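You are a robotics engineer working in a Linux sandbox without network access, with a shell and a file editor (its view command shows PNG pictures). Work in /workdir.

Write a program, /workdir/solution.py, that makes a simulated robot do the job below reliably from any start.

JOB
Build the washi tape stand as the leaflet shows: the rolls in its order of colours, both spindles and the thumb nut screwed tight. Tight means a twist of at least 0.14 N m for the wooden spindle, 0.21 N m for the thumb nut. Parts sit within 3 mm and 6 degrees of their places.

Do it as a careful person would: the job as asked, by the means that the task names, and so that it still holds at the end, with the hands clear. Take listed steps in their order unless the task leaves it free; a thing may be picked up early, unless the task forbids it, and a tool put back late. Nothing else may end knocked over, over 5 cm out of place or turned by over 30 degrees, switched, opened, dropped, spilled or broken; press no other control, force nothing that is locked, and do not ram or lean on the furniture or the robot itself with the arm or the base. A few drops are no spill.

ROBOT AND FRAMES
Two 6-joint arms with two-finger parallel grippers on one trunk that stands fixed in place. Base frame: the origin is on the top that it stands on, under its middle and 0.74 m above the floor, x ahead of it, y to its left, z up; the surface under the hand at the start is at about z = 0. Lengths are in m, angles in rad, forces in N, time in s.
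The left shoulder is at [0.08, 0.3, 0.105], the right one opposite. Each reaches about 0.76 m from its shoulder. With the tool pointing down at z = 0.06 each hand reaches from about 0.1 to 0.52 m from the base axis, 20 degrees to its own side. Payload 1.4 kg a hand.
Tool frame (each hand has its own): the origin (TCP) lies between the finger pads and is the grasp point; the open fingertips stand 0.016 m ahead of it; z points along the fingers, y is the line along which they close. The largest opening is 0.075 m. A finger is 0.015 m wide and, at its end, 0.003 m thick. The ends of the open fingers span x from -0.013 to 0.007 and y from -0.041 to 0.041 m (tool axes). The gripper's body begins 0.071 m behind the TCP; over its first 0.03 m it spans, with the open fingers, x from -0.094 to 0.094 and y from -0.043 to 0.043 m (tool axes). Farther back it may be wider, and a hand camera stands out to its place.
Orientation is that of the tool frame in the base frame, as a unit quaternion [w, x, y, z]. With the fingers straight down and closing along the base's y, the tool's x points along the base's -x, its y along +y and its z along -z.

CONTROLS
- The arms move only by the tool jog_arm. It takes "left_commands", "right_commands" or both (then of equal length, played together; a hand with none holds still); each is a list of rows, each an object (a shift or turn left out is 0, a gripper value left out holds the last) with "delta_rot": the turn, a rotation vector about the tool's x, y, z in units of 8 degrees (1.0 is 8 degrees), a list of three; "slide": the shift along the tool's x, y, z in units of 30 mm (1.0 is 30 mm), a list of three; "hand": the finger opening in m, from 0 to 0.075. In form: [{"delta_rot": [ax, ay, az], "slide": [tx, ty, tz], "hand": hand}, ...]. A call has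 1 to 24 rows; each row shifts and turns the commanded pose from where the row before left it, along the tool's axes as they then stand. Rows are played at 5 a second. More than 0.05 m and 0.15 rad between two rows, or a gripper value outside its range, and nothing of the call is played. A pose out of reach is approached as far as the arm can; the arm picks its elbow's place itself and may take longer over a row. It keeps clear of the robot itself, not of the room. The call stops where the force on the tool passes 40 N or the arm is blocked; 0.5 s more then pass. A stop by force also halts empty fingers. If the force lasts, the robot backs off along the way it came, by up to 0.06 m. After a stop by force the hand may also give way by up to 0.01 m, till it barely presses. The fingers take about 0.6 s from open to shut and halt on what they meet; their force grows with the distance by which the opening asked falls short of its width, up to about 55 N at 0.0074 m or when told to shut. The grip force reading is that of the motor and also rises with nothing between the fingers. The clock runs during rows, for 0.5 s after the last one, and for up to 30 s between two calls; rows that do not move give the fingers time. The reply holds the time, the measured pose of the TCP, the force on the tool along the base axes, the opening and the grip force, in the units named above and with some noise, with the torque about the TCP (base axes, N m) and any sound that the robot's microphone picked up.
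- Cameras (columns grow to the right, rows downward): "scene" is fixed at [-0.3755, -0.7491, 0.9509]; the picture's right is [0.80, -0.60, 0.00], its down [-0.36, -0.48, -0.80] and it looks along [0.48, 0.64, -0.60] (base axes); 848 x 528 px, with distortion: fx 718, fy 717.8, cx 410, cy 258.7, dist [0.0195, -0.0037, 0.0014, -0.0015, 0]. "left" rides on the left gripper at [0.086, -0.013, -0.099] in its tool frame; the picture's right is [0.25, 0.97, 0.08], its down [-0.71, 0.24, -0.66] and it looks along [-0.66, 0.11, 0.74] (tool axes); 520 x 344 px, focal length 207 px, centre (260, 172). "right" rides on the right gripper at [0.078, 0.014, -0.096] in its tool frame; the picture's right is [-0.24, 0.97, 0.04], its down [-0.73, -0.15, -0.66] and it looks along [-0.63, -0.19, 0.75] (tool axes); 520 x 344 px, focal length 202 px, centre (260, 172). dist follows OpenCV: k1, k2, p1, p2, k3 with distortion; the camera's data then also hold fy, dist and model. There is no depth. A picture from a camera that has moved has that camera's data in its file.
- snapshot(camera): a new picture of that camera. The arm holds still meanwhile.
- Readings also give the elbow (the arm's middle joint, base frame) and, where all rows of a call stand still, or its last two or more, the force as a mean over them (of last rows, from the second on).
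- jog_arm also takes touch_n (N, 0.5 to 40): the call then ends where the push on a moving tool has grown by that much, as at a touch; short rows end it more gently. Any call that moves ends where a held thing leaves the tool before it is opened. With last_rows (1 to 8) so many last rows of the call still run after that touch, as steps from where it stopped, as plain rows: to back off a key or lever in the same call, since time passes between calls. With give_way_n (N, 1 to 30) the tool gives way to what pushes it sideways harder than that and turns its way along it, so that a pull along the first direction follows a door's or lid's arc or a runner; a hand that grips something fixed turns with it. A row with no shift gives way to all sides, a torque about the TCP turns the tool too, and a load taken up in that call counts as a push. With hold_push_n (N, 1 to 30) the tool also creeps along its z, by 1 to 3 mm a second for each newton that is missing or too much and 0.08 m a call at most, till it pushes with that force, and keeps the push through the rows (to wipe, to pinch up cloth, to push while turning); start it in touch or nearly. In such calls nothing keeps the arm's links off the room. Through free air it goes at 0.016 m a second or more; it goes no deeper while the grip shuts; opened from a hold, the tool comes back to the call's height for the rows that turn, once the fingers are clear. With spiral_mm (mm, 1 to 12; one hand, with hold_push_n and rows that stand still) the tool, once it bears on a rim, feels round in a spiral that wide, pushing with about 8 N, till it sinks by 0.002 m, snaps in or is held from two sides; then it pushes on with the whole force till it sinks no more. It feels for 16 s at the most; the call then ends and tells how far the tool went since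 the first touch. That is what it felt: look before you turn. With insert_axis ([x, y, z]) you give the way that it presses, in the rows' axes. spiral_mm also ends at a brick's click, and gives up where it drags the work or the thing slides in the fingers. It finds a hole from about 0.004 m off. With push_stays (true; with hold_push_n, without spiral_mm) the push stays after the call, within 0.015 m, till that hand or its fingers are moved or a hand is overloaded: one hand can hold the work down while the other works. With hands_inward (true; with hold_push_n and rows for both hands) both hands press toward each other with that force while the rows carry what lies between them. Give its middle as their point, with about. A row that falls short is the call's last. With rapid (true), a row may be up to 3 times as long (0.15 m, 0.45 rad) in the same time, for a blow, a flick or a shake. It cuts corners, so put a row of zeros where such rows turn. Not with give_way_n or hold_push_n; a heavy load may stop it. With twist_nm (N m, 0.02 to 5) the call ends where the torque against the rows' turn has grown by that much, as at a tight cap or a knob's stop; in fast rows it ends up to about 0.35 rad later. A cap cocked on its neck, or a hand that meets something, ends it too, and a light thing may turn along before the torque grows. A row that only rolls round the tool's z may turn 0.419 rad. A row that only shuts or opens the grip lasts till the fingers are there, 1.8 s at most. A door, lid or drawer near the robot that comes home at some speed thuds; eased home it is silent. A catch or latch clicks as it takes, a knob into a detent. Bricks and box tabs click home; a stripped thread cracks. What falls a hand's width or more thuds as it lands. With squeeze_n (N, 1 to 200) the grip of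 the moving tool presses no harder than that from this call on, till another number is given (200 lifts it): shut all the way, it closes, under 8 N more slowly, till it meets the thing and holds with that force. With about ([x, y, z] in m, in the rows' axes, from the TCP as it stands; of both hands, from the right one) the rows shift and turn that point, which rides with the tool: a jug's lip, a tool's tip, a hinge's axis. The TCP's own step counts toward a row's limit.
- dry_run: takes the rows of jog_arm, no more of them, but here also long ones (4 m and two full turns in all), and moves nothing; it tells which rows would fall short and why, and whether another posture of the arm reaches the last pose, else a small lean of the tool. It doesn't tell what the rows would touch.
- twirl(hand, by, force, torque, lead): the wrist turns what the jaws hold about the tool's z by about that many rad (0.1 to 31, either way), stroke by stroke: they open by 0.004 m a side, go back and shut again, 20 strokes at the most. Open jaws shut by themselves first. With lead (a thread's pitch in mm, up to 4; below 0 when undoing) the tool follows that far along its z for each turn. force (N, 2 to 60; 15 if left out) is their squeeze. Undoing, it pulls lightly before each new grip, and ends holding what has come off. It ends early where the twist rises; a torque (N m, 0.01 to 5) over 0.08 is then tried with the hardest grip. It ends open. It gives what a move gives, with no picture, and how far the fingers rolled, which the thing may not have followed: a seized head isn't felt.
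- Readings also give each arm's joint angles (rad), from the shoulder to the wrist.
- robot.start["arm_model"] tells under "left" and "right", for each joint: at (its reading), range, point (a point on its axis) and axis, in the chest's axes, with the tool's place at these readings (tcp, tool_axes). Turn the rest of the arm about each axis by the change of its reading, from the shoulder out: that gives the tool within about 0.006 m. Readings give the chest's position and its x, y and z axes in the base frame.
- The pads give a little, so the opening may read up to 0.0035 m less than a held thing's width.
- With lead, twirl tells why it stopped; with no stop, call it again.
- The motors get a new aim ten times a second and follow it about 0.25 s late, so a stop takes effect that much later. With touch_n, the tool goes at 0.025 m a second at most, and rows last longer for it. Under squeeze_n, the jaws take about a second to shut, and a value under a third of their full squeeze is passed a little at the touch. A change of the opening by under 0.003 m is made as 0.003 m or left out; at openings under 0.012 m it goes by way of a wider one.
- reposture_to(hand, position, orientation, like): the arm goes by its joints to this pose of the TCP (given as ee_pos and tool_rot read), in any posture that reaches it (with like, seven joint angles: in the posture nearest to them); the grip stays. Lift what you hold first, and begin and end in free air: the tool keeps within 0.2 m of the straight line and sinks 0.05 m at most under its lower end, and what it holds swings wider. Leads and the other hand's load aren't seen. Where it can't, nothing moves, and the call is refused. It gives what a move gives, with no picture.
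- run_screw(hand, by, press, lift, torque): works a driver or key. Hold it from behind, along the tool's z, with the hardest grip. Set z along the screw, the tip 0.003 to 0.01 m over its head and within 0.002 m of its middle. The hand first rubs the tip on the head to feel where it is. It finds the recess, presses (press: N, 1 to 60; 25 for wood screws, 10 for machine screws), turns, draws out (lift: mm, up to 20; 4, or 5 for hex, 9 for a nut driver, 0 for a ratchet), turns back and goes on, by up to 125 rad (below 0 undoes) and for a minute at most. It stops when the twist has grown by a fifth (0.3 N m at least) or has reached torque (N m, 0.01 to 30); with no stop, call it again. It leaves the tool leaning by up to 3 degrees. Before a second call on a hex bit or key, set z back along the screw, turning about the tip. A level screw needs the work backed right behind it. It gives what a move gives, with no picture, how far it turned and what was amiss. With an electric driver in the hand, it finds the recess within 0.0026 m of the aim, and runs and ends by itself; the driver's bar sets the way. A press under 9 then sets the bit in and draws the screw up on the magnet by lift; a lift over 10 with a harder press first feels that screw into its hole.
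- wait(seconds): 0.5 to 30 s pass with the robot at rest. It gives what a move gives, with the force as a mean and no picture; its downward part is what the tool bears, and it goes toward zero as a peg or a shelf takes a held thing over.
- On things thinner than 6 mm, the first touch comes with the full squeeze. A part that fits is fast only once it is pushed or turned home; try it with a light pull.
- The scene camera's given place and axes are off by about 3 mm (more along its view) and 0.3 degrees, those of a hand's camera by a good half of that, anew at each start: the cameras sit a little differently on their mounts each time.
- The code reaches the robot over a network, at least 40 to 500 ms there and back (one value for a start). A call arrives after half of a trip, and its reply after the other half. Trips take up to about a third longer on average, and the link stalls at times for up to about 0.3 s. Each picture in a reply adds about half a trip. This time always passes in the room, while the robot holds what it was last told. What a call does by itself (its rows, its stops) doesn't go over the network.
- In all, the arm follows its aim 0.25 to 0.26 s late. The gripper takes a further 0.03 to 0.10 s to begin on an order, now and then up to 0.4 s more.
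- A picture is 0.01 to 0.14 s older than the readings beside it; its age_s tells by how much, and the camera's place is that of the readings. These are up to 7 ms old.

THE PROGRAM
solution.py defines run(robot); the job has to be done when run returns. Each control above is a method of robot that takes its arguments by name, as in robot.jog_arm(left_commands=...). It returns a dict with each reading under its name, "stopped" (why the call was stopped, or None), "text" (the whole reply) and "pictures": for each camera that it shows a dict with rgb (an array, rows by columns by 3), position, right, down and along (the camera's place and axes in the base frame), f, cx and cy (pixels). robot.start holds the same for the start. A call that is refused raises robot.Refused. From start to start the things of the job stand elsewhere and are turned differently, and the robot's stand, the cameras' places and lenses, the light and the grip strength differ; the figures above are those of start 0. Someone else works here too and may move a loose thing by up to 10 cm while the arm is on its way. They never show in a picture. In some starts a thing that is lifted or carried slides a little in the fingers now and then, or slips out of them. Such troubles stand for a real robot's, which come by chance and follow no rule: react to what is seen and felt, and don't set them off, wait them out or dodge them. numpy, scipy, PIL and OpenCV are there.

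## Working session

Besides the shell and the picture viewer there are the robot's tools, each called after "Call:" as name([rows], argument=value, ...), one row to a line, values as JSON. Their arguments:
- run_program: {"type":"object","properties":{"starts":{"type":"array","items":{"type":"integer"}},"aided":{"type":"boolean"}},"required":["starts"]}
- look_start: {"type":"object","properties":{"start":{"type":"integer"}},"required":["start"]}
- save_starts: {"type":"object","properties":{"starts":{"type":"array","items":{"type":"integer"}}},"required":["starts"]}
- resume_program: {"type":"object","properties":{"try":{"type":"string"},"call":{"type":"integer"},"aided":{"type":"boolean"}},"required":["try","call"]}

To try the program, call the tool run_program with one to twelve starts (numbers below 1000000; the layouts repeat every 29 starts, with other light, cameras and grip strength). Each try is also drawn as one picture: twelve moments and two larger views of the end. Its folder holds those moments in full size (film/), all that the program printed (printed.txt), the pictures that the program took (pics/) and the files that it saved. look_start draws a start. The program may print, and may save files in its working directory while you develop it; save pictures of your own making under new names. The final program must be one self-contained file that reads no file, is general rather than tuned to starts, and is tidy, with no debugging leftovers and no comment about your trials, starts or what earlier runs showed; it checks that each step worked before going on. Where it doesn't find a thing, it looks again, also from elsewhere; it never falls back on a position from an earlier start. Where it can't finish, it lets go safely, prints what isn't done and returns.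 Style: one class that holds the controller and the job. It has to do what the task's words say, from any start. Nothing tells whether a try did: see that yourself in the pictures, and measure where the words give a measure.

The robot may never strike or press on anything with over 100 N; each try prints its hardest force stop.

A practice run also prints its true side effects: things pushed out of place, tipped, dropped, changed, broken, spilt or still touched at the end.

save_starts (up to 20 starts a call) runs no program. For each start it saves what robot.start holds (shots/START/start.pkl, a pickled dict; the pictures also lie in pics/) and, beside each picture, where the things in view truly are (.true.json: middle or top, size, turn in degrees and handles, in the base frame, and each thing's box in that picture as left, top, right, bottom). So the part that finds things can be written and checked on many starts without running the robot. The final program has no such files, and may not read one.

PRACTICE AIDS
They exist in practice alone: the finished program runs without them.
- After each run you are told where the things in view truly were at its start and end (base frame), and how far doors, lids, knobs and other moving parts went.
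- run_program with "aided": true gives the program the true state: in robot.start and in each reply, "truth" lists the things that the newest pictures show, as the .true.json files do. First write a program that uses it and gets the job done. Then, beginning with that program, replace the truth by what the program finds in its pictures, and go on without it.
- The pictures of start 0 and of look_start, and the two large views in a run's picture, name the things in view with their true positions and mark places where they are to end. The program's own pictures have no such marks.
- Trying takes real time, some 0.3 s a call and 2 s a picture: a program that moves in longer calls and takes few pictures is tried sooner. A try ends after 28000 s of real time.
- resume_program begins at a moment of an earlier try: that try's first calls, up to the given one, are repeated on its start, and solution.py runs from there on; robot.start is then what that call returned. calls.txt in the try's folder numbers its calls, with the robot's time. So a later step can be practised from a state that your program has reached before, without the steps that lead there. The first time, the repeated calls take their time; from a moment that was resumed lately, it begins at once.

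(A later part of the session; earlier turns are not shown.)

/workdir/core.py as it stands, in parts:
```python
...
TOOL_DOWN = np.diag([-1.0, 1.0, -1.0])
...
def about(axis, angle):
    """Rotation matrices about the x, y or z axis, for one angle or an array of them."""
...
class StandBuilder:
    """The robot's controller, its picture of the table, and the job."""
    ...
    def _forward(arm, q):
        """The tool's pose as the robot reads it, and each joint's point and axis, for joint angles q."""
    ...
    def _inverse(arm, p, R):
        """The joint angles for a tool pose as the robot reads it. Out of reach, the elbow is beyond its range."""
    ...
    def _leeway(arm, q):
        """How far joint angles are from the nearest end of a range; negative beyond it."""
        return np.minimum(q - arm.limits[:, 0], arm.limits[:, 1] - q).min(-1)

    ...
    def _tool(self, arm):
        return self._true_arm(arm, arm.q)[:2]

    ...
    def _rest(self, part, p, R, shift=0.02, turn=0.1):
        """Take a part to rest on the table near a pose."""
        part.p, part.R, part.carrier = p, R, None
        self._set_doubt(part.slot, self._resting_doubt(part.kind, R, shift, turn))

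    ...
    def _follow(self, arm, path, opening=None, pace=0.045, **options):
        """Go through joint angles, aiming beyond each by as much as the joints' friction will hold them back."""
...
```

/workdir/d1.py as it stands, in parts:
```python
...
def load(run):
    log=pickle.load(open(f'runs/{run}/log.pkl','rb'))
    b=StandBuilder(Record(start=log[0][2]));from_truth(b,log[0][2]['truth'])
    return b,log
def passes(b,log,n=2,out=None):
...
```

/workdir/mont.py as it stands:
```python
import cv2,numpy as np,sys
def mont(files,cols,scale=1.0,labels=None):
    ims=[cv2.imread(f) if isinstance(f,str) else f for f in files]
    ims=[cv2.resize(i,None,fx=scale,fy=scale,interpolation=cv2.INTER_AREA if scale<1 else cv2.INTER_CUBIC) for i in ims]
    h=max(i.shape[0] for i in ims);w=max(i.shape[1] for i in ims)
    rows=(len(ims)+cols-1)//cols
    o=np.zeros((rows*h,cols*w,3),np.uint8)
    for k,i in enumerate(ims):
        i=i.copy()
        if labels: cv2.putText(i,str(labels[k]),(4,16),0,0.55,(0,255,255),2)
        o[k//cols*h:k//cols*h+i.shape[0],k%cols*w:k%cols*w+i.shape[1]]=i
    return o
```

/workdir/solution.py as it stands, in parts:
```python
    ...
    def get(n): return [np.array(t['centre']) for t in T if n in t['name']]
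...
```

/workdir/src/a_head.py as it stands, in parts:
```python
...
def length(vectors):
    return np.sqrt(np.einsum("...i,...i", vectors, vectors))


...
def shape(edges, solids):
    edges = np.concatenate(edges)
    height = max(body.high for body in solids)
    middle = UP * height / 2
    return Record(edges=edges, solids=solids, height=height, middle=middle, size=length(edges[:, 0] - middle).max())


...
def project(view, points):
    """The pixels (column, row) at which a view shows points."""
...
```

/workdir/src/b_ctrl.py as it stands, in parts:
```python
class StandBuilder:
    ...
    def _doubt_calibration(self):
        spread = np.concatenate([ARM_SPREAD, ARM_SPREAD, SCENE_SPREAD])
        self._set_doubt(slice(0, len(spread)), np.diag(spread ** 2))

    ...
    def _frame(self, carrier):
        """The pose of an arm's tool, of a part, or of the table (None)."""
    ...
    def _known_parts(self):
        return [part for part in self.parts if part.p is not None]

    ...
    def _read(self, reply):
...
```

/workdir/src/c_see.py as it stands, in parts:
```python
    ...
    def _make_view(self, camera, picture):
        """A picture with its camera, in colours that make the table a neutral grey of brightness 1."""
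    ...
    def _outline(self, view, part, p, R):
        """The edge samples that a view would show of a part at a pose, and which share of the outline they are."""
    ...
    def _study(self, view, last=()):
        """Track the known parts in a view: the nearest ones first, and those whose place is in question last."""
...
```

```bash
cd /workdir && cat src/c_see.py; cat build.py; cat d1.py; cat lib0.py
```

```text
    # ---------------------------------------------------------------- seeing

    def _make_view(self, camera, picture):
        """A picture with its camera, in colours that make the table a neutral grey of brightness 1."""
        arm = self.arms.get(camera)
        p, R = self._forward(arm, arm.q)[:2] if arm else self._frame(None)
        axes = Rotation.from_matrix(np.c_[picture["right"], picture["down"], picture["along"]]).as_matrix()
        view = Record(arm=arm, mount_p=(picture["position"] - p) @ R, mount_R=R.T @ axes, dist=picture.get("dist"),
                      focal=np.array([picture["f"], picture.get("fy", picture["f"])]),
                      centre=np.array([picture["cx"], picture["cy"]]) - 0.5, figures={}, seen={},
                      postures=[(each.q, each.play, each.gap) for each in self.arms.values()],
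                      image=cv2.GaussianBlur(picture["rgb"].astype(np.float32), (0, 0), 0.6))
        self._place_camera(view)
        pixels = np.mgrid[0:view.image.shape[1]:6, 0:view.image.shape[0]:6].reshape(2, -1).T
        spots = cast(view, pixels, 0)
        on_table = (np.abs(spots[:, :2] - [0.22, 0.05]) < [0.22, 0.33]).all(1)
        on_table[on_table] = ~self._behind_gripper(view, spots[on_table])
        if on_table.sum() > 400 or camera not in self.table_colour:
            colours = view.image[pixels[:, 1], pixels[:, 0]][on_table if on_table.sum() > 50 else slice(None)]
            self.table_colour[camera] = np.median(colours[colours.sum(1) >= np.percentile(colours.sum(1), 40)], 0)
        view.image /= self.table_colour[camera]
        view.tints = chroma(view.image)
        return view

    def _snapshot(self, camera):
        return self._make_view(camera, self.robot.snapshot(camera=camera)["pictures"][camera])

    @staticmethod
    def _figure(view, colour):
        """The picture as one channel that is high on things of a colour (None: on dark things)."""
        if colour not in view.figures:
            figure = (view.tints * np.exp(-1j * np.radians(HUES[colour]))).real if colour else -view.image.mean(2)
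            view.figures[colour] = np.ascontiguousarray(figure, np.float32)
        return view.figures[colour]

    @staticmethod
    def _behind_gripper(view, points):
        if view.arm is None:
            return np.zeros(len(points), bool)
        rays = (points - view.p) @ view.R @ view.mount_R.T
        steps = np.arange(0.06, 0.2, 0.003)
        way = view.mount_p + unit(rays)[:, None] * steps[:, None]
        return (inside_gripper(way, view.arm.gap, 0.002) & (steps < length(rays)[:, None])).any(1)

    def _outline(self, view, part, p, R):
        """The edge samples that a view would show of a part at a pose, and which share of the outline they are."""
        edges = part.shape.edges
        facing = np.einsum("nij,nj->ni", edges[:, 2:4], (view.p - p) @ R - edges[:, 0]) > 0
        silhouette = facing[:, 0] != facing[:, 1]
        shown = silhouette | (facing[:, 0] & edges[:, 4].any(1))
        edges, silhouette = edges[shown] @ R.T, silhouette[shown]
        points = edges[:, 0] + p
        pixels = project(view, points)
        stretch = project(view, points + edges[:, 1]) - pixels
        outward = np.where(silhouette[:, None], edges[:, 2] + edges[:, 3], edges[:, 4])
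        normals = unit(stretch[:, ::-1] * [1, -1])
        normals *= np.sign(np.sum(normals * (project(view, points + 1e-4 * outward) - pixels), 1))[:, None]
        weights = np.minimum(length(stretch) / 2.5, 1)
        free = in_frame(view, pixels) & ((points - view.p) @ view.R[:, 2] > 0.03)
        free[free] = ~self._behind_gripper(view, points[free])
        steps = np.r_[0.0015:0.02:0.0015, 0.02:0.16:0.004]
        margins = np.minimum(0.1 * steps - 0.0006, 0.001)
        rays = unit(view.p - points)
        for other in self._known_parts() + [part] * (part.p is None):
            origin, axes = (p, R) if other is part else self._frame(other)
            near = free & (length(np.cross(origin + axes @ other.shape.middle - points, rays)) < other.shape.size + 0.002)
            if near.any():
                way = (points[near, None] + rays[near, None] * steps[:, None] - origin) @ axes
                free[near] = (distance_to(other.shape.solids, way) > (-0.0004 if other is part else margins)).all(1)
        return Record(points=points[free], pixels=pixels[free], normals=normals[free], weights=weights[free],
                      silhouette=silhouette[free], share=weights[free].sum() / (weights.sum() + 1e-9))

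    @staticmethod
    def _best_shift(figure, outline, covariance):
        """The shift in the picture, within its covariance, that puts most of an outline on edges."""
        reach = int(min(3 * np.sqrt(np.linalg.eigvalsh(covariance)[1]), 45))
        if reach < 2:
            return np.zeros(2)
        shifts = np.mgrid[-reach:reach + 1, -reach:reach + 1].reshape(2, -1).T
        oddness = np.sum(shifts @ np.linalg.inv(covariance + np.eye(2)) * shifts, 1)
        shifts, oddness = shifts[oddness < 10], oddness[oddness < 10]
        every = len(outline.pixels) // 70 + 1
        pixels, normals = outline.pixels[::every] + shifts[:, None], outline.normals[::every]
        drops = sample(figure, pixels - normals) - sample(figure, pixels + normals)
        merit = np.tanh(np.maximum(drops, 0) / 0.15) @ outline.weights[::every] / outline.weights[::every].sum()
        return shifts[np.argmax(merit - 0.01 * oddness)]

    @staticmethod
    def _find_edges(figure, outline, reach):
        """For each sample of an outline, how far along its normal the figure drops most, and by how much."""
        offsets = np.arange(-reach - 1.25, reach + 1.3, 0.5)
        profile = sample(figure, outline.pixels[:, None] + outline.normals[:, None] * offsets[:, None])
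        drops, offsets = profile[:, :-3] - profile[:, 3:], offsets[:-3] + 0.75
        peaks = (drops[:, 1:-1] >= drops[:, :-2]) & (drops[:, 1:-1] > drops[:, 2:])
        merit = peaks * drops[:, 1:-1] * np.exp(-0.7 * (offsets[1:-1] / reach) ** 2)
        best, rows = merit.argmax(1) + 1, np.arange(len(drops))
        before, top, after = drops[rows, best - 1], drops[rows, best], drops[rows, best + 1]
        between = np.clip(0.25 * (after - before) / np.maximum(2 * top - before - after, 1e-6), -0.25, 0.25)
        return offsets[best] + between, np.where(merit.max(1) > 0, top, 0)

    def _fit(self, view, part, p, R, doubt):
        """Fit a part's outline to a view, from a pose that is known with the covariance `doubt`.

        Gives None if too little of the part is in sight. Else it gives the fitted pose, the share of the outline that
        lies on edges of the part's colour (score), and the measurement in information form.
        """
        figure = self._figure(view, part.colour)
        outline = self._outline(view, part, p, R)
        if outline.share < 0.25 or outline.weights.sum() < 10:
            return None
        centre = pixel_motion(view, outline.points.mean(0, keepdims=True), p)[0]
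        spread = centre @ doubt @ centre.T
        change = doubt @ centre.T @ np.linalg.solve(spread + 0.1 * np.eye(2), self._best_shift(figure, outline, spread))
        for reach in (3.0, 2.0, 1.5):
            outline = self._outline(view, part, p + change[:3], spin(change[3:]) @ R)
            if outline.weights.sum() < 8:
                return None
            offsets, drops = self._find_edges(figure, outline, reach)
            found = drops > max(0.035, 0.25 * np.median(drops))
            slopes = np.einsum("ni,nij->nj", outline.normals, pixel_motion(view, outline.points, p + change[:3]))
            targets = offsets + slopes @ change
            # Three more unknowns take up what all edges may have in common: a small shift, and a swelling.
            slopes = np.c_[slopes, 0.15 * outline.normals, np.full(len(slopes), 0.25)]
            misfit = offsets
            for _ in range(3):
                weights = outline.weights * found / (1 + (misfit / (0.3 * reach)) ** 2) / 0.35 ** 2
                full, pulls = slopes.T * weights @ slopes, slopes.T @ (weights * targets)
                common = np.linalg.inv(full[6:, 6:] + np.eye(3))
                information = full[:6, :6] - full[:6, 6:] @ common @ full[6:, :6]
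                pull = pulls[:6] - full[:6, 6:] @ common @ pulls[6:]
                change = doubt @ np.linalg.solve(np.eye(6) + information @ doubt, pull)
                shared = common @ (pulls[6:] - full[6:, :6] @ change)
                misfit = targets - slopes @ np.r_[change, np.clip(shared, -2.5, 2.5)]
        good = found & (np.abs(misfit) < 0.8)
        score = outline.weights @ good / outline.weights.sum()
        if not good.any() or not self._has_colour(view, part, (outline.pixels - 1.5 * outline.normals)[good]):
            score = 0.0
        return Record(p=p + change[:3], R=spin(change[3:]) @ R, score=score, share=outline.share,
                      support=outline.weights @ good, information=information, pull=pull)

    @staticmethod
    def _has_colour(view, part, pixels):
        colours = sample(view.image, pixels[None])[0]
        tints = chroma(colours)
        saturation = np.median(np.abs(tints) / (colours.max(1) + 0.05))
        if part.colour is None:
            return saturation < 0.2
        low, high = {"wood": (0.12, 0.55), "brass": (0.2, 1.0)}.get(part.colour, (0.1, 1.0))
        tolerance = 22 if part.colour in ("green", "teal", "blue", "purple", "brass") else 14
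        return hue_error(tints.mean(), part.colour) < tolerance and low < saturation < high

    def _track(self, view, part):
        """Look for a part where it should be, and learn from it. Tells True, False, or None if it is out of sight."""
        p, R = self._frame(part)
        motion = self._relative_motion(view, part, p)
        fit = self._fit(view, part, p, R, motion @ self.covariance @ motion.T)
        view.seen[part.name] = None if fit is None else bool(fit.score > 0.6)
        if view.seen[part.name]:
            self._learn(motion, fit.information, fit.pull)
            self._place_camera(view)
        return view.seen[part.name]

    def _study(self, view, last=()):
        """Track the known parts in a view: the nearest ones first, and those whose place is in question last."""
        in_sight = []
        for part in self._known_parts():
            p = self._frame(part)[0]
            if in_frame(view, project(view, p), -40) and length(p - view.p) / view.focal[0] < 0.003:
                in_sight.append((any(part is other for other in last), length(p - view.p), len(in_sight), part))
        for *_, part in sorted(in_sight):
            self._track(view, part)
        return view

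import glob,sys
src=''.join(open(f).read() for f in sorted(glob.glob('/workdir/src/*.py')))
open('/workdir/core.py','w').write(src)
import sys,pickle,time
from core import *
import core
from mont import mont
np.set_printoptions(precision=2,suppress=True,linewidth=200)
def from_truth(b,T):
    z0=[t for t in T if 'base' in t['name']][0]['foot_top_z'][0];sp=iter(b.spindles)
    for t in T:
        n=t['name'];c=np.array(t['centre']);R=about('z',np.radians(t['yaw']))
        part={'base':b.base,'tube':b.tube,'bar':b.bar,'nut':b.nut}.get(n.split()[-1]) or (b.rolls[n.split()[0]] if 'roll' in n else None)
        if part: b._rest(part,c*[1,1,0],R,0.0005,0.01)
        if 'spindle' in n:
            R=R@about('y',np.pi/2);b._rest(next(sp),np.array([c[0],c[1],0.014])-R[:,2]*0.0365,R,0.001,0.02)
def draw(b,v,sc=2.5):
    im=cv2.resize((np.clip(v.image[...,::-1]*160,0,255)).astype(np.uint8),None,fx=sc,fy=sc,interpolation=cv2.INTER_CUBIC)
    for part in b._known_parts():
        o=b._outline(v,part,*b._frame(part))
        col={True:(0,255,0),False:(0,0,255),None:(255,0,0)}[v.seen.get(part.name)]
        for q in o.pixels: cv2.circle(im,tuple(((q+0.5)*sc).astype(int)),0 if v.seen.get(part.name) else 1,col)
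    return im
def load(run):
    log=pickle.load(open(f'runs/{run}/log.pkl','rb'))
    b=StandBuilder(Record(start=log[0][2]));from_truth(b,log[0][2]['truth'])
    return b,log
def passes(b,log,n=2,out=None):
  for ps in range(n):
    V=[]
    b._doubt_calibration()
    if ps: b.covariance[:66,:66]*=0.1
    for k,(n_,a,r) in enumerate(log):
        if 'time' in r: b._read(r)
        for c,p in r['pictures'].items():
            if c=='right': continue
            v=b._study(b._make_view(c,p));v.k=k;V.append(v)
            if out is not None and ps==n-1: out.append(draw(b,v,1.8))
  return V
if __name__=='__main__':
    b,log=load(sys.argv[1]);ims=[];t=time.time()
    V=passes(b,log,2,ims);print(time.time()-t,len(V))
    print([(v.k,sum(x==True for x in v.seen.values()),[n for n,x in v.seen.items() if x==False]) for v in V])
    print((b.errors[:30]*1e3).reshape(-1,6));print(b.left.tool,b.right.tool,b.left.wrist,b.left.crook)
    cv2.imwrite('tmp/m1.jpg',mont([ims[int(i)] for i in sys.argv[2:]],2))
import numpy as np, pickle, time, os
from scipy.spatial.transform import Rotation as Rot
np.set_printoptions(precision=4,suppress=True,linewidth=200)
def q2R(q): return Rot.from_quat([q[1],q[2],q[3],q[0]]).as_matrix()
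def R2q(R):
    q=Rot.from_matrix(R).as_quat(); return [q[3],q[0],q[1],q[2]]
def expm(v): return Rot.from_rotvec(np.asarray(v,float)).as_matrix()
def logm(R): return Rot.from_matrix(R).as_rotvec()
DOWN=np.diag([-1.,1,-1])
def att(yaw,pitch=0,roll=0):
    return expm([0,0,yaw])@expm([0,-pitch,0])@expm([roll,0,0])@DOWN
class Kin:
    def __init__(s,m,chest):
        k=[0,1,3,4,5,6]
        s.at=np.array(m['at'])[k];s.rng=np.array(m['range'])[k];s.pt=np.array(m['point'])[k]+chest
        s.ax=np.array(m['axis'])[k];s.ax/=np.linalg.norm(s.ax,axis=1)[:,None]
        s.tcp=np.array(m['tcp'])+chest;s.R0=Rot.from_matrix(np.array(m['tool_axes']).T).as_matrix()
    def fk(s,q,full=False):
        R=np.eye(3);t=np.zeros(3);P=[];A=[]
        for j in range(6):
            P.append(R@s.pt[j]+t);A.append(R@s.ax[j])
            Rj=expm(s.ax[j]*(q[j]-s.at[j]))
            t=t+R@(s.pt[j]-Rj@s.pt[j]);R=R@Rj
        p=R@s.tcp+t
        if full: return p,R@s.R0,np.array(P),np.array(A)
        return p,R@s.R0
    def ik(s,p,R,q):
        q=np.array(q,float)
        for it in range(40):
            pc,Rc,P,A=s.fk(q,True)
            e=np.r_[p-pc,0.2*logm(R@Rc.T)]
            if np.linalg.norm(e)<1e-5: break
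            J=np.vstack([np.cross(A,pc-P).T,0.2*A.T])
            d=np.linalg.solve(J.T@J+1e-5*np.eye(6),J.T@e)
            q+=d*min(1,0.4/np.abs(d).max())
        m=min((q-s.rng[:,0]).min(),(s.rng[:,1]-q).min())
        return q,(m if np.linalg.norm(e)<1e-3 else -1)
class Dev:
    def __init__(s,robot):
        s.robot=robot;s.r=dict(robot.start);s.log=[('start',{},robot.start)]
        am=robot.start.get('arm_model') or pickle.load(open('/workdir/shots/0/start.pkl','rb'))['arm_model']
        s.kin={h:Kin(am[h],np.array(s.r['chest position'])) for h in ('left','right')}
        s.cmd={h:s.pose(h) for h in s.kin}
    def pose(s,h): return np.array(s.r[h+'_ee_pos']),q2R(s.r[h+'_tool_rot'])
    def q(s,h): return np.array(s.r[h+'_joint angles'])[[0,1,3,4,5,6]]
    def call(s,name,**k):
        r=getattr(s.robot,name)(**k);s.log.append((name,k,r))
        if 'time' in r: s.r=r
        return r
    def snap(s,c): return s.call('snapshot',camera=c)['pictures'][c]
    def show(s,h,tag=''):
        p,R=s.pose(h);pc,Rc=s.cmd[h]
        print(tag,len(s.log)-1,'t',s.r['time'],s.r['stopped'],'p',p,'err mm',np.round((p-pc)*1e3,1),'deg',np.round(np.degrees(logm(R@Rc.T)),2),'F',s.r[h+'_wrist_force'],'M',s.r[h+'_moment'],'gap',s.r[h+'_finger_gap'],s.r[h+'_finger_force'],flush=True)
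    def move(s,h,p,R=None,hand=None,step=0.04,still=0,**k):
        p0,R0=s.cmd[h];p=np.array(p,float)
        if R is None: R=R0
        w=logm(R0.T@R);n=max(1,int(np.ceil(max(np.linalg.norm(p-p0)/step,np.linalg.norm(w)/0.14))))
        rows=[]
        for i in range(n):
            Ri=R0@expm(w*i/n)
            rows.append({'slide':list(Ri.T@(p-p0)/n/0.03),'delta_rot':list(w/n/np.radians(8))})
            if hand is not None: rows[-1]['hand']=hand
        rows+=[{'slide':[0,0,0]}]*still
        for i in range(0,len(rows),24):
            r=s.call('jog_arm',**{h+'_commands':rows[i:i+24]},**k)
            if r['stopped']: break
        s.cmd[h]=(p,R);s.show(h,'move')
        if r['stopped']: s.cmd[h]=s.pose(h)
        return r
    def grip(s,h,w,n=1,**k):
        r=s.call('jog_arm',**{h+'_commands':[{'hand':w}]*n},**k);s.show(h,'grip');return r
    def save(s): pickle.dump(s.log,open('log.pkl','wb'))
```

View /workdir/start0/pics/000_scene.png

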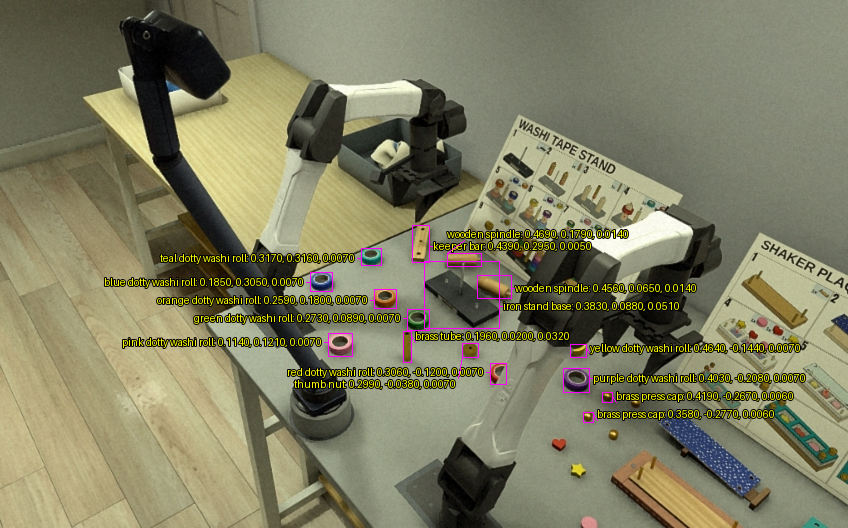

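```bash
cd /workdir && cat solution.py; cat mont.py sh.py tr.py; ls runs; ls runs/006_start33 runs/006_start33/pics | head -80; cat shots/0/pics/*scene*.true.json | head -c 3000
```

```text
import sys; sys.path.insert(0,'/workdir')
from lib0 import *
def run(robot):
    sys.stdout=open('out.txt','w')
    d=Dev(robot)
    h='left'
    T=robot.start['truth']
    def get(n): return [np.array(t['centre']) for t in T if n in t['name']]
    def over(c,z,yaw=0,pitch=0.0,back=0.0):
        az=np.arctan2(c[1]-0.3,c[0]-0.06)
        R=att(az,pitch)@expm([0,0,yaw])
        p=np.array([c[0],c[1],z])-R[:,0]*back
        d.move(h,[*d.cmd[h][0][:2],max(0.135,d.cmd[h][0][2])])
        d.move(h,[p[0],p[1],max(0.135,z)],R)
        d.move(h,p,R,still=1);d.snap(h)
    b=get('base')[0]
    for y in (0,1.2,-1.2): over(b,0.135,y,0.0,0.01)
    over(b,0.135,0,0.4,-0.06)
    for y in (0,1.3,-1.3): over(get('spindle')[1],0.055,y,0,0.02)
    for y in (0,1.3): over(get('nut')[0],0.04,y,0,0.01)
    for y in (0,1.3): over(get('tube')[0],0.09,y,0,0.01)
    for y in (0,1.3): over(get('blue')[0],0.04,y,0,0.01)
    for y in (0,1.3): over(get('bar')[0],0.04,y,0,0.01)
    d.move(h,[*d.cmd[h][0][:2],0.135])
    d.move(h,[0.27,0.5,0.135],att(0.6))
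    for w in (0.075,0.06,0.044,0.028,0.014,0.006,0):
        d.grip(h,w,3);d.snap(h)
    d.grip(h,0.03,3)
    d.move(h,[0.25,0.1,0.15],att(-0.8))
    d.move('right',[0.33,-0.27,0.2],att(0.3,0.3))
    d.move('right',[0.25,-0.12,0.18],att(1.45,0.6))
    for y in (-1.57,0,-0.8):
        d.move(h,[0.25,0.1,0.15],att(y),still=1);d.snap('right');d.snap('scene');d.snap(h)
    d.move(h,[0.25,0.1,0.15],att(-1.57),hand=0.075,still=1);d.snap('right');d.snap('scene');d.snap(h)
    d.save()
import cv2,numpy as np,sys
def mont(files,cols,scale=1.0,labels=None):
    ims=[cv2.imread(f) if isinstance(f,str) else f for f in files]
    ims=[cv2.resize(i,None,fx=scale,fy=scale,interpolation=cv2.INTER_AREA if scale<1 else cv2.INTER_CUBIC) for i in ims]
    h=max(i.shape[0] for i in ims);w=max(i.shape[1] for i in ims)
    rows=(len(ims)+cols-1)//cols
    o=np.zeros((rows*h,cols*w,3),np.uint8)
    for k,i in enumerate(ims):
        i=i.copy()
        if labels: cv2.putText(i,str(labels[k]),(4,16),0,0.55,(0,255,255),2)
        o[k//cols*h:k//cols*h+i.shape[0],k%cols*w:k%cols*w+i.shape[1]]=i
    return o
import sys,glob,os
from mont import *
# usage: sh.py run first last cols scale [gamma]
run=glob.glob('runs/'+sys.argv[1]+'*')[0] if not os.path.isdir('runs/'+sys.argv[1]) else 'runs/'+sys.argv[1]
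fs=sorted(glob.glob(run+'/pics/*.png'),key=lambda f:int(os.path.basename(f).split('_')[0]))
fs=fs[int(sys.argv[2]):int(sys.argv[3]) or None]
g=float(sys.argv[6]) if len(sys.argv)>6 else 1
ims=[(255*(cv2.resize(cv2.imread(f),(520,344),interpolation=cv2.INTER_AREA)/255.)**g).astype(np.uint8) for f in fs]
cv2.imwrite('tmp/m1.jpg',mont(ims,int(sys.argv[4]),float(sys.argv[5]),[os.path.basename(f)[:-4] for f in fs]))
import json,pickle,numpy as np
def truth(i):
    out=[]
    for j in [i%29,i%29+29,i%29+58]:
      for c in ['scene','left','right']:
        try: d=json.load(open(f'shots/{j}/pics/000_{c}.true.json'))['things']
        except FileNotFoundError: continue
        for t in d:
            if not any(o['name']==t['name'] and np.linalg.norm(np.subtract(o['centre'][:2],t['centre'][:2]))<0.005 for o in out): out.append(t)
    return out
002_start1
004_start0
005_start13
005_start4
005_start6
006_start33
runs/006_start33:
calls.txt
film
film.png
log.pkl
out.txt
pics
printed.txt
solution.py

runs/006_start33/pics:
000_left.json
000_left.png
000_right.json
000_right.png
000_scene.json
000_scene.png
004_left.json
004_left.png
009_left.json
009_left.png
014_left.json
014_left.png
019_left.json
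019_left.png
023_left.json
023_left.png
028_left.json
028_left.png
034_left.json
034_left.png
039_left.json
039_left.png
044_left.json
044_left.png
049_left.json
049_left.png
054_left.json
054_left.png
058_left.json
058_left.png
063_left.json
063_left.png
069_left.json
069_left.png
074_left.json
074_left.png
079_left.json
079_left.png
081_left.json
081_left.png
083_left.json
083_left.png
085_left.json
085_left.png
088_left.json
088_left.png
090_left.json
090_left.png
092_left.json
092_left.png
100_right.json
100_right.png
101_scene.json
101_scene.png
102_left.json
102_left.png
104_right.json
104_right.png
105_scene.json
105_scene.png
106_left.json
106_left.png
108_right.json
108_right.png
109_scene.json
109_scene.png
110_left.json
110_left.png
112_right.json
{"time_s": 0.0, "things": [{"name": "iron stand base", "centre": [0.383, 0.088, 0.051], "size": [0.16, 0.07, 0.102], "yaw": -91.0, "tilt": 0, "foot_top_z": [0.0, 0.102], "box": [424, 261, 499, 328]}, {"name": "brass tube", "centre": [0.196, 0.02, 0.032], "size": [0.014, 0.014, 0.065], "yaw": -101.0, "tilt": 0, "foot_top_z": [0.0, 0.064], "box": [403, 331, 411, 362]}, {"name": "red dotty washi roll", "centre": [0.306, -0.12, 0.007], "size": [0.044, 0.043, 0.015], "yaw": -158.0, "tilt": 0, "foot_top_z": [0.0, 0.015], "box": [490, 363, 506, 384]}, {"name": "orange dotty washi roll", "centre": [0.259, 0.18, 0.007], "size": [0.044, 0.043, 0.015], "yaw": 52.0, "tilt": 0, "foot_top_z": [0.0, 0.015], "box": [374, 289, 396, 308]}, {"name": "yellow dotty washi roll", "centre": [0.464, -0.144, 0.007], "size": [0.044, 0.043, 0.015], "yaw": -161.0, "tilt": 0, "foot_top_z": [0.0, 0.015], "box": [570, 344, 586, 357]}, {"name": "green dotty washi roll", "centre": [0.273, 0.089, 0.007], "size": [0.044, 0.043, 0.015], "yaw": -131.0, "tilt":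 0, "foot_top_z": [0.0, 0.015], "box": [407, 309, 429, 330]}, {"name": "teal dotty washi roll", "centre": [0.317, 0.316, 0.007], "size": [0.044, 0.043, 0.015], "yaw": 39.0, "tilt": 0, "foot_top_z": [0.0, 0.015], "box": [361, 248, 381, 265]}, {"name": "blue dotty washi roll", "centre": [0.185, 0.305, 0.007], "size": [0.044, 0.043, 0.015], "yaw": 26.0, "tilt": 0, "foot_top_z": [0.0, 0.015], "box": [310, 272, 332, 291]}, {"name": "purple dotty washi roll", "centre": [0.403, -0.208, 0.007], "size": [0.044, 0.043, 0.015], "yaw": -76.0, "tilt": 0, "foot_top_z": [0.0, 0.015], "box": [563, 368, 589, 392]}, {"name": "pink dotty washi roll", "centre": [0.114, 0.121, 0.007], "size": [0.044, 0.043, 0.015], "yaw": 125.0, "tilt": 0, "foot_top_z": [0.0, 0.015], "box": [328, 333, 352, 356]}, {"name": "keeper bar", "centre": [0.439, 0.295, 0.005], "size": [0.13, 0.028, 0.01], "yaw": -133.0, "tilt": 0, "foot_top_z": [0.0, 0.01], "box": [412, 225, 429, 262]}, {"name": "wooden spindle", "centre": [0.469, 0.179, 0.014], "size": [0.028, 0.028, 0.073], "yaw": -38.0, "tilt": 90, "foot_top_z": [0.0, 0.028], "box": [447, 253, 481, 266]}, {"name": "wooden spindle", "centre": [0.456, 0.065, 0.014], "size": [0.028, 0.028, 0.073], "yaw": -75.0, "tilt": 90, "foot_top_z": [0.0, 0.028], "box": [477, 275, 511, 298]}, {"name": "thumb nut", "centre": [0.299, -0.038, 0.007], "size": [0.028, 0.028, 0.014], "yaw": 114.0, "tilt": 0, "foot_top_z": [0.0, 0.014], "box": [462, 343, 478, 357]}, {"name": "brass press cap", "centre": [0.419, -0.267, 0.006], "size": [0.014, 0.014, 0.013], "yaw": 86.0, "tilt": 0, "foot_top_z": [0.0, 0.013], "box": [602, 392, 612, 402]}, {"name": "brass press cap", "centre": [0.358, -0.277, 0.006], "size": [0.014, 0.014, 0.013], "yaw": 116.0, "tilt": 0, "foot_top_z": [0.0, 0.013], "box":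 [583, 412, 593, 422]}]}
```

```bash
cd /workdir && export OMP_NUM_THREADS=1 OPENBLAS_NUM_THREADS=1 && cat > d2.py <<'EOF'
from d1 import *
b,log=load('006_start33')
passes(b,log,1)
b._doubt_calibration();b.covariance[:66,:66]*=0.1
crops=[];labels=[]
want={4:b.base,9:b.base,19:b.base,23:b.spindles[1],28:b.spindles[1],34:b.spindles[1],39:b.nut,44:b.nut,49:b.tube}
for k,(n_,a,r) in enumerate(log):
    if 'time' in r: b._read(r)
    for c,p in r['pictures'].items():
        if c=='right': continue
        v=b._study(b._make_view(c,p))
        if k in want:
            part=want[k];P,R=b._frame(part)
            px=project(v,np.r_[part.shape.edges[:,0],[[0,0,part.shape.height]]]@R.T+P)
            c0=(px.min(0)+px.max(0))/2;s=(px.max(0)-px.min(0)).max()/2+8
            sc=220/s
            M=np.array([[sc,0,220-sc*c0[0]],[0,sc,220-sc*c0[1]]])
            im=cv2.warpAffine((255*np.clip(p['rgb'][...,::-1]/255,0,1)**0.7).astype(np.uint8),M,(440,440),flags=cv2.INTER_CUBIC)
            o=b._outline(v,part,P,R)
            for q in o.pixels: cv2.circle(im,tuple((M@np.r_[q,1]).round().astype(int)),1,(0,255,0))
            crops.append(im);labels.append(k)
cv2.imwrite('tmp/m1.jpg',mont(crops,3,1,labels))
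EOF
python3 d2.py
```

```text
(no output)
```

View /workdir/tmp/m1.jpg

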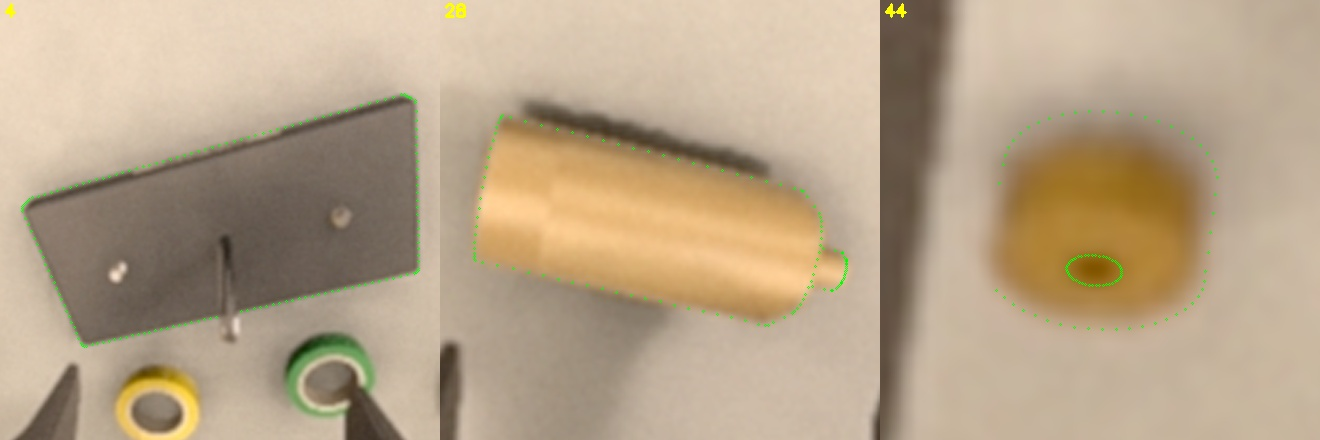

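```bash
cd /workdir && export OMP_NUM_THREADS=1 OPENBLAS_NUM_THREADS=1 && cat > d2.py <<'EOF'
from d1 import *
import copy
b,log=load('006_start33')
passes(b,log,1)
b._doubt_calibration();b.covariance[:66,:66]*=0.1
out=[]
for k,(n_,a,r) in enumerate(log):
    if 'time' in r: b._read(r)
    for c,p in r['pictures'].items():
        if c=='right': continue
        v=b._study(b._make_view(c,p))
        out.append(dict(k=k,cam=c,rgb=p['rgb'],view=Record(p=v.p,R=v.R,dist=v.dist,focal=v.focal,centre=v.centre),parts={x.name:b._frame(x) for x in b._known_parts()},seen=v.seen))
pickle.dump(out,open('tmp/views33.pkl','wb'))
for i,o in enumerate(out):
    d={n:length(P[0]-o['view'].p) for n,P in o['parts'].items()};n=min(d,key=d.get);print(i,o['k'],o['cam'],n,round(d[n],3),o['seen'].get(n))
EOF
python3 d2.py
cat > d3.py <<'EOF'
from d1 import *
V=pickle.load(open('tmp/views33.pkl','rb'))
def ring(r,z,x=0,n=36):
    a=np.linspace(0,2*np.pi,n,endpoint=False);return np.c_[x+r*np.cos(a),r*np.sin(a),np.full(n,z)]
def crop(i,name,pts,size=330,pad=6,g=0.7):
    o=V[i];P,R=o['parts'][name];px=project(o['view'],pts@R.T+P)
    c0=(px.min(0)+px.max(0))/2;s=(px.max(0)-px.min(0)).max()/2+pad;sc=size/2/s
    M=np.array([[sc,0,size/2-sc*c0[0]],[0,sc,size/2-sc*c0[1]]])
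    im=cv2.warpAffine((255*np.clip(o['rgb'][...,::-1]/255,0,1)**g).astype(np.uint8),M,(size,size),flags=cv2.INTER_CUBIC)
    for q in px: cv2.circle(im,tuple((M@np.r_[q,1]).round().astype(int)),0,(0,255,0))
    return im
if __name__=='__main__':
    ims=[]
    for i in (1,2,3,4):
        for x in (-0.048,0.048): ims.append(crop(i,'base',np.r_[ring(0.003,0.014,x),ring(0.003,0.024,x)]))
        ims.append(crop(i,'base',np.r_[ring(0.003,0.014),ring(0.003,0.102)]))
    cv2.imwrite('tmp/m1.jpg',mont(ims,4,1,range(99)))
EOF
python3 d3.py
```

```text
0 0 scene purple roll 1.001 False
1 0 left keeper bar 0.241 True
2 4 left base 0.25 True
3 8 left base 0.245 True
4 12 left spindle 2 0.251 None
5 16 left spindle 1 0.165 None
6 20 left spindle 1 0.176 None
7 24 left spindle 1 0.17 None
8 28 left spindle 2 0.167 True
9 32 left spindle 2 0.163 True
10 36 left spindle 2 0.13 True
11 40 left spindle 1 0.189 True
12 44 left red roll 0.198 True
13 48 left spindle 2 0.137 None
14 52 left spindle 2 0.158 True
15 56 left teal roll 0.16 None
16 60 left keeper bar 0.165 True
17 64 left pink roll 0.245 None
18 66 left pink roll 0.245 None
19 68 left pink roll 0.245 None
20 70 left pink roll 0.245 None
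21 72 left pink roll 0.245 None
22 74 left pink roll 0.245 None
23 76 left pink roll 0.245 None
24 83 scene purple roll 1.001 True
25 84 left spindle 1 0.25 None
26 87 scene purple roll 1.001 True
27 88 left spindle 2 0.248 True
28 91 scene purple roll 1.001 True
29 92 left spindle 2 0.255 True
30 95 scene purple roll 1.001 True
31 96 left spindle 1 0.25 None
```

View /workdir/tmp/m1.jpg

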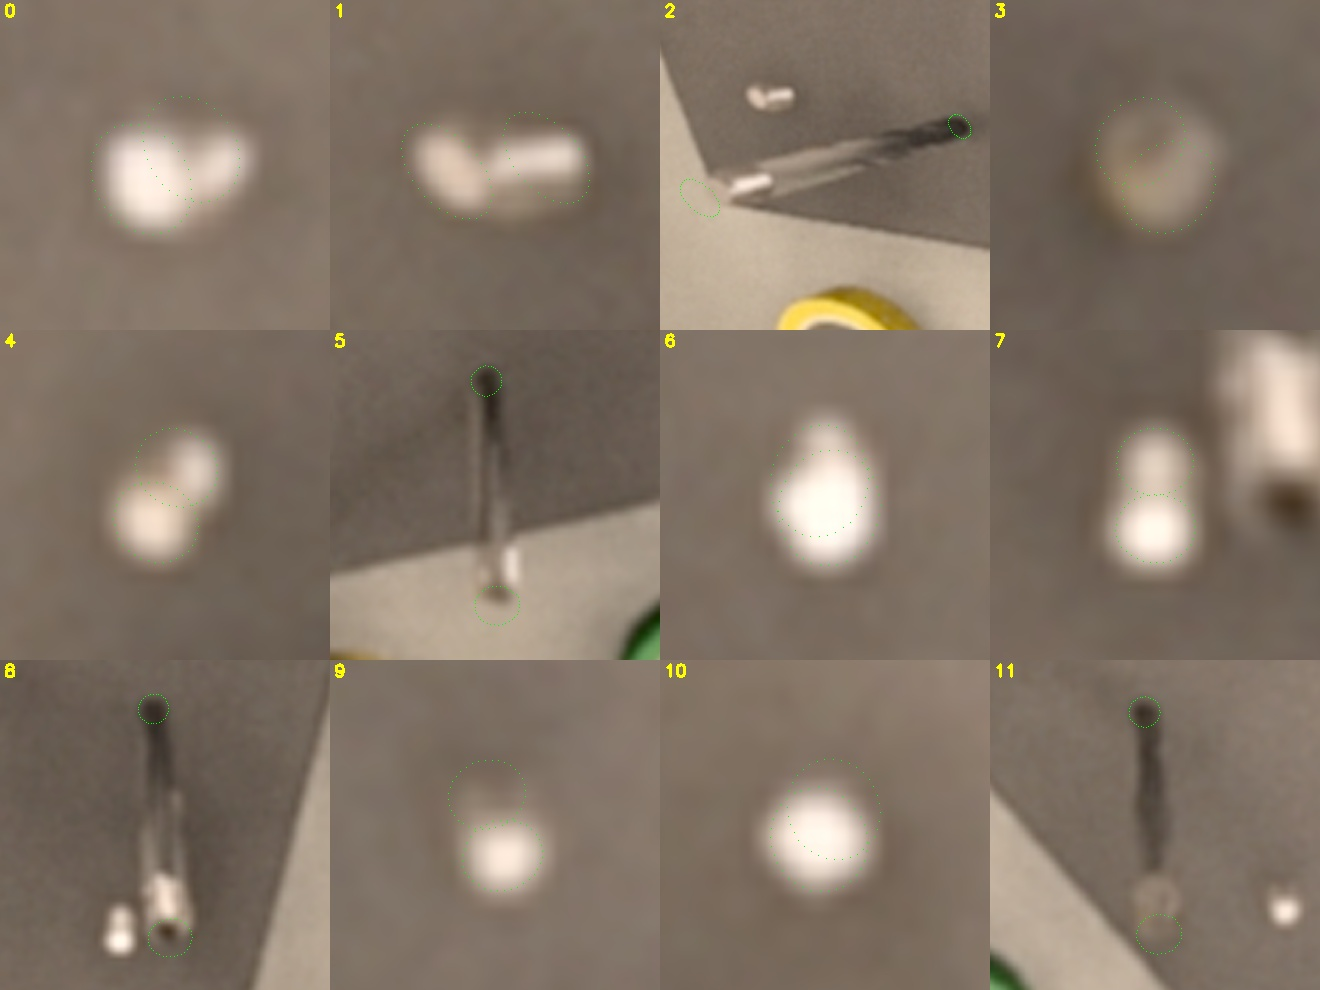

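```bash
cd /workdir && export OMP_NUM_THREADS=1 OPENBLAS_NUM_THREADS=1 && cat > d4.py <<'EOF'
from d3 import *
ims=[]
for i in (9,10,11,12): ims.append(crop(i,'thumb nut',np.r_[ring(0.0125,0.0),ring(0.0125,0.012),ring(0.0035,0.012)]))
for i in (11,12): ims.append(crop(i,'brass tube',np.r_[ring(0.007,0.0645),ring(0.004,0.0645)]))
for i in (15,16): ims.append(crop(i,'keeper bar',np.r_[ring(0.005,0.01,0.048),ring(0.0038,0.01),ring(0.005,0.01,-0.048)]))
for i in (6,7,8,9): ims.append(crop(i,'spindle 2',np.r_[ring(0.014,0.06),ring(0.011,0.064),ring(0.004,0.064),ring(0.004,0.073)]))
cv2.imwrite('tmp/m1.jpg',mont(ims,4,1,range(99)),[1,97])
EOF
python3 d4.py; python3 - <<'EOF'
import json,glob,collections
c=collections.Counter()
for f in glob.glob('/workdir/shots/*/pics/*.true.json'):
    for t in json.load(open(f))['things']: c[t['name']]+=1
print(c)
EOF
cat runs/006_start33/printed.txt | head -40
```

```text
Counter({'wooden spindle': 240, 'brass press cap': 171, 'iron stand base': 120, 'brass tube': 120, 'red dotty washi roll': 120, 'orange dotty washi roll': 120, 'green dotty washi roll': 120, 'purple dotty washi roll': 120, 'keeper bar': 120, 'yellow dotty washi roll': 117, 'teal dotty washi roll': 117, 'pink dotty washi roll': 117, 'blue dotty washi roll': 114, 'thumb nut': 114, 'starry backing board': 45, 'plaque back': 18, 'teal front frame': 12, 'shaker plaque leaflet': 9, 'clear pane': 6})
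```

View /workdir/tmp/m1.jpg

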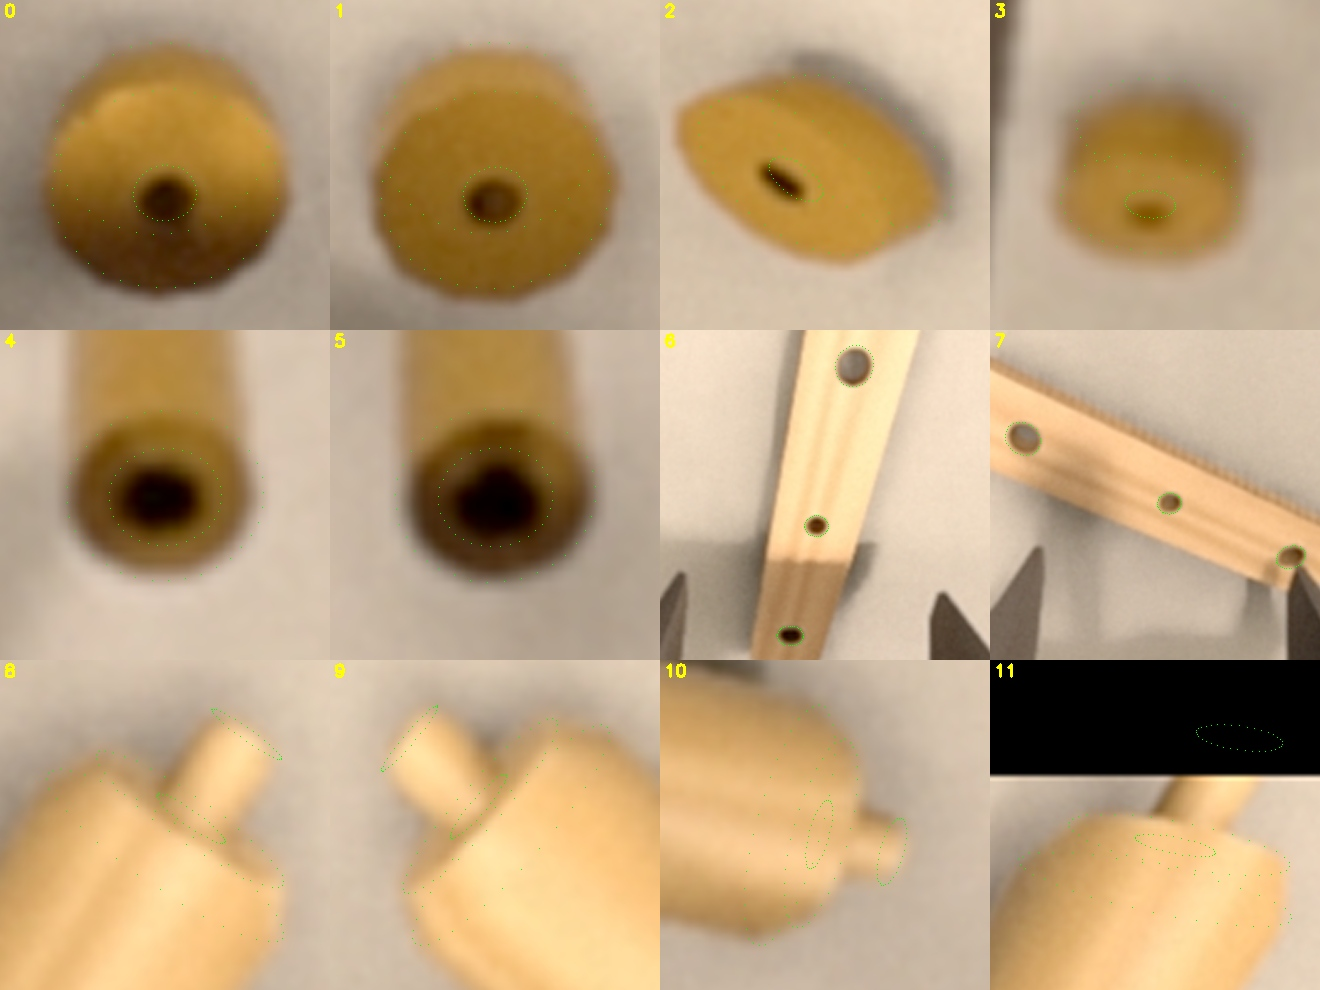

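```bash
cd /workdir && export OMP_NUM_THREADS=1 OPENBLAS_NUM_THREADS=1 && python3 - <<'EOF'
import pickle,collections
for i in range(0,40,3):
    s=pickle.load(open(f'shots/{i}/start.pkl','rb'))
    print(i,[(c,round(p['f']),p.get('model'),p.get('dist') is not None) for c,p in s['pictures'].items()])
print(s['pictures']['left'].keys())
EOF
cat > dev.py <<'EOF'
"""Development harness: logging proxy, truth initialisation, checkpoints."""
import sys,pickle,time,os,traceback
sys.path.insert(0,'/workdir')
from core import *
import core
np.set_printoptions(precision=2,suppress=True,linewidth=220)
class Proxy:
    def __init__(s,robot):
        s._r=robot;s.start=dict(robot.start);s.Refused=robot.Refused
        if 'arm_model' not in s.start: s.start['arm_model']=pickle.load(open('/workdir/shots/0/start.pkl','rb'))['arm_model']
        s.log=[('start',{},s.start)];s.last=s.start;s.truth=s.start.get('truth');s.base=0
    def __getattr__(s,name):
        def f(**k):
            r=getattr(s._r,name)(**k);s.log.append((name,k,r))
            if 'time' in r: s.last=r
            if r.get('truth'): s.truth=r['truth']
            return r
        return f
    @property
    def n(s): return s.base+len(s.log)-1
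def from_truth(b,T):
    sp=iter(b.spindles)
    for t in T:
        n=t['name'];c=np.array(t['centre']);R=about('z',np.radians(t['yaw']))
        part={'base':b.base,'tube':b.tube,'bar':b.bar,'nut':b.nut}.get(n.split()[-1]) or (b.rolls[n.split()[0]] if 'roll' in n else None)
        if part: b._rest(part,c*[1,1,0],R,0.0005,0.01)
        if 'spindle' in n:
            R=R@about('y',np.pi/2);b._rest(next(sp),np.array([c[0],c[1],0.014])-R[:,2]*0.0365,R,0.001,0.02)
def checkpoint(b,tag):
    r=b.robot;b.robot=None
    pickle.dump((r.n,b),open(f'ck_{r.n}_{tag}.pkl','wb'));b.robot=r
    print('## checkpoint',r.n,tag,'t',r.last['time'],flush=True)
def restore(robot,path):
    n,b=pickle.load(open(path,'rb'));b.robot=robot;robot.base=n
    return b
def harness(robot,main,keep_pics=True):
    so=sys.stdout;sys.stdout=open('out.txt','w',buffering=1)
    r=Proxy(robot)
    try: main(r)
    except Exception:
        traceback.print_exc(file=sys.stdout);print(traceback.format_exc()[-600:],file=so)
    pickle.dump(r.log,open('log.pkl','wb'))
    sys.stdout=so
def show(b,arm,tag=''):
    r=b.robot.last;h=arm.name
    print(tag,'#',b.robot.n,'t',r['time'],r['stopped'],'tcp',b._tool(arm)[0]*1e3,'F',r[h+'_wrist_force'],'M',r[h+'_moment'],'gap',r[h+'_finger_gap'],r[h+'_finger_force'],flush=True)
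EOF
cat > solution.py <<'EOF'
import sys; sys.path.insert(0,'/workdir')
from dev import *
def main(r):
    b=StandBuilder(r);arm=b.left;rng=np.random.default_rng(1)
    def go(q,tag):
        q0=arm.q
        b._follow(arm,[q])
        p,R=b._forward(arm,q)[:2];p1,R1=b._forward(arm,arm.q)[:2]
        print(tag,'t',r.last['time'],'asked',(q-q0)*1e3,'err',(arm.q-q)*1e3,'mm',(p1-p)*1e3,'lag',arm.lag*1e3,'F',arm.force,r.last['left_moment'])
    for k in range(7):
        while True:
            az=rng.uniform(-0.8,0.2);rr=rng.uniform(0.22,0.38)
            p=arm.origin*[1,1,0]+[rr*np.cos(az),rr*np.sin(az),0.17]
            R=about('z',az+rng.uniform(-1.2,1.2))@about('y',-rng.uniform(0,0.5))@TOOL_DOWN
            q=b._inverse(arm,p,R)
            if b._leeway(arm,q)>0.05: break
        go(q,'big ');go(q,'fix ');go(q,'fix ')
        p=p-[0,0,0.02];q=b._inverse(arm,p,R);go(q,'down');go(q,'fix ')
        for j in range(2):
            p=p+np.r_[rng.normal(0,0.001,2),-0.003];q=b._inverse(arm,p,R);go(q,'smal')
        print()
def run(robot): harness(robot,main)
EOF
python3 build.py
```

```text
0 [('scene', 718, 'radial', True), ('right', 202, None, False), ('left', 207, None, False)]
3 [('scene', 631, 'radial', True), ('right', 213, None, False), ('left', 202, None, False)]
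6 [('scene', 657, 'radial', True), ('right', 209, None, False), ('left', 233, None, False)]
9 [('scene', 704, 'radial', True), ('right', 195, None, False), ('left', 198, None, False)]
12 [('scene', 574, 'radial', True), ('right', 188, None, False), ('left', 235, None, False)]
15 [('scene', 711, 'radial', True), ('right', 200, None, False), ('left', 198, None, False)]
18 [('scene', 663, 'radial', True), ('right', 223, None, False), ('left', 207, None, False)]
21 [('scene', 608, 'radial', True), ('right', 186, None, False), ('left', 232, None, False)]
24 [('scene', 704, 'radial', True), ('right', 211, None, False), ('left', 199, None, False)]
27 [('scene', 711, 'radial', True), ('right', 227, None, False), ('left', 202, None, False)]
30 [('scene', 711, 'radial', True), ('right', 192, None, False), ('left', 193, None, False)]
33 [('scene', 663, 'radial', True), ('right', 234, None, False), ('left', 196, None, False)]
36 [('scene', 711, 'radial', True), ('right', 188, None, False), ('left', 215, None, False)]
39 [('scene', 697, 'radial', True), ('right', 199, None, False), ('left', 228, None, False)]
dict_keys(['position', 'right', 'down', 'along', 'f', 'cx', 'cy', 'age_s', 'rgb'])
```

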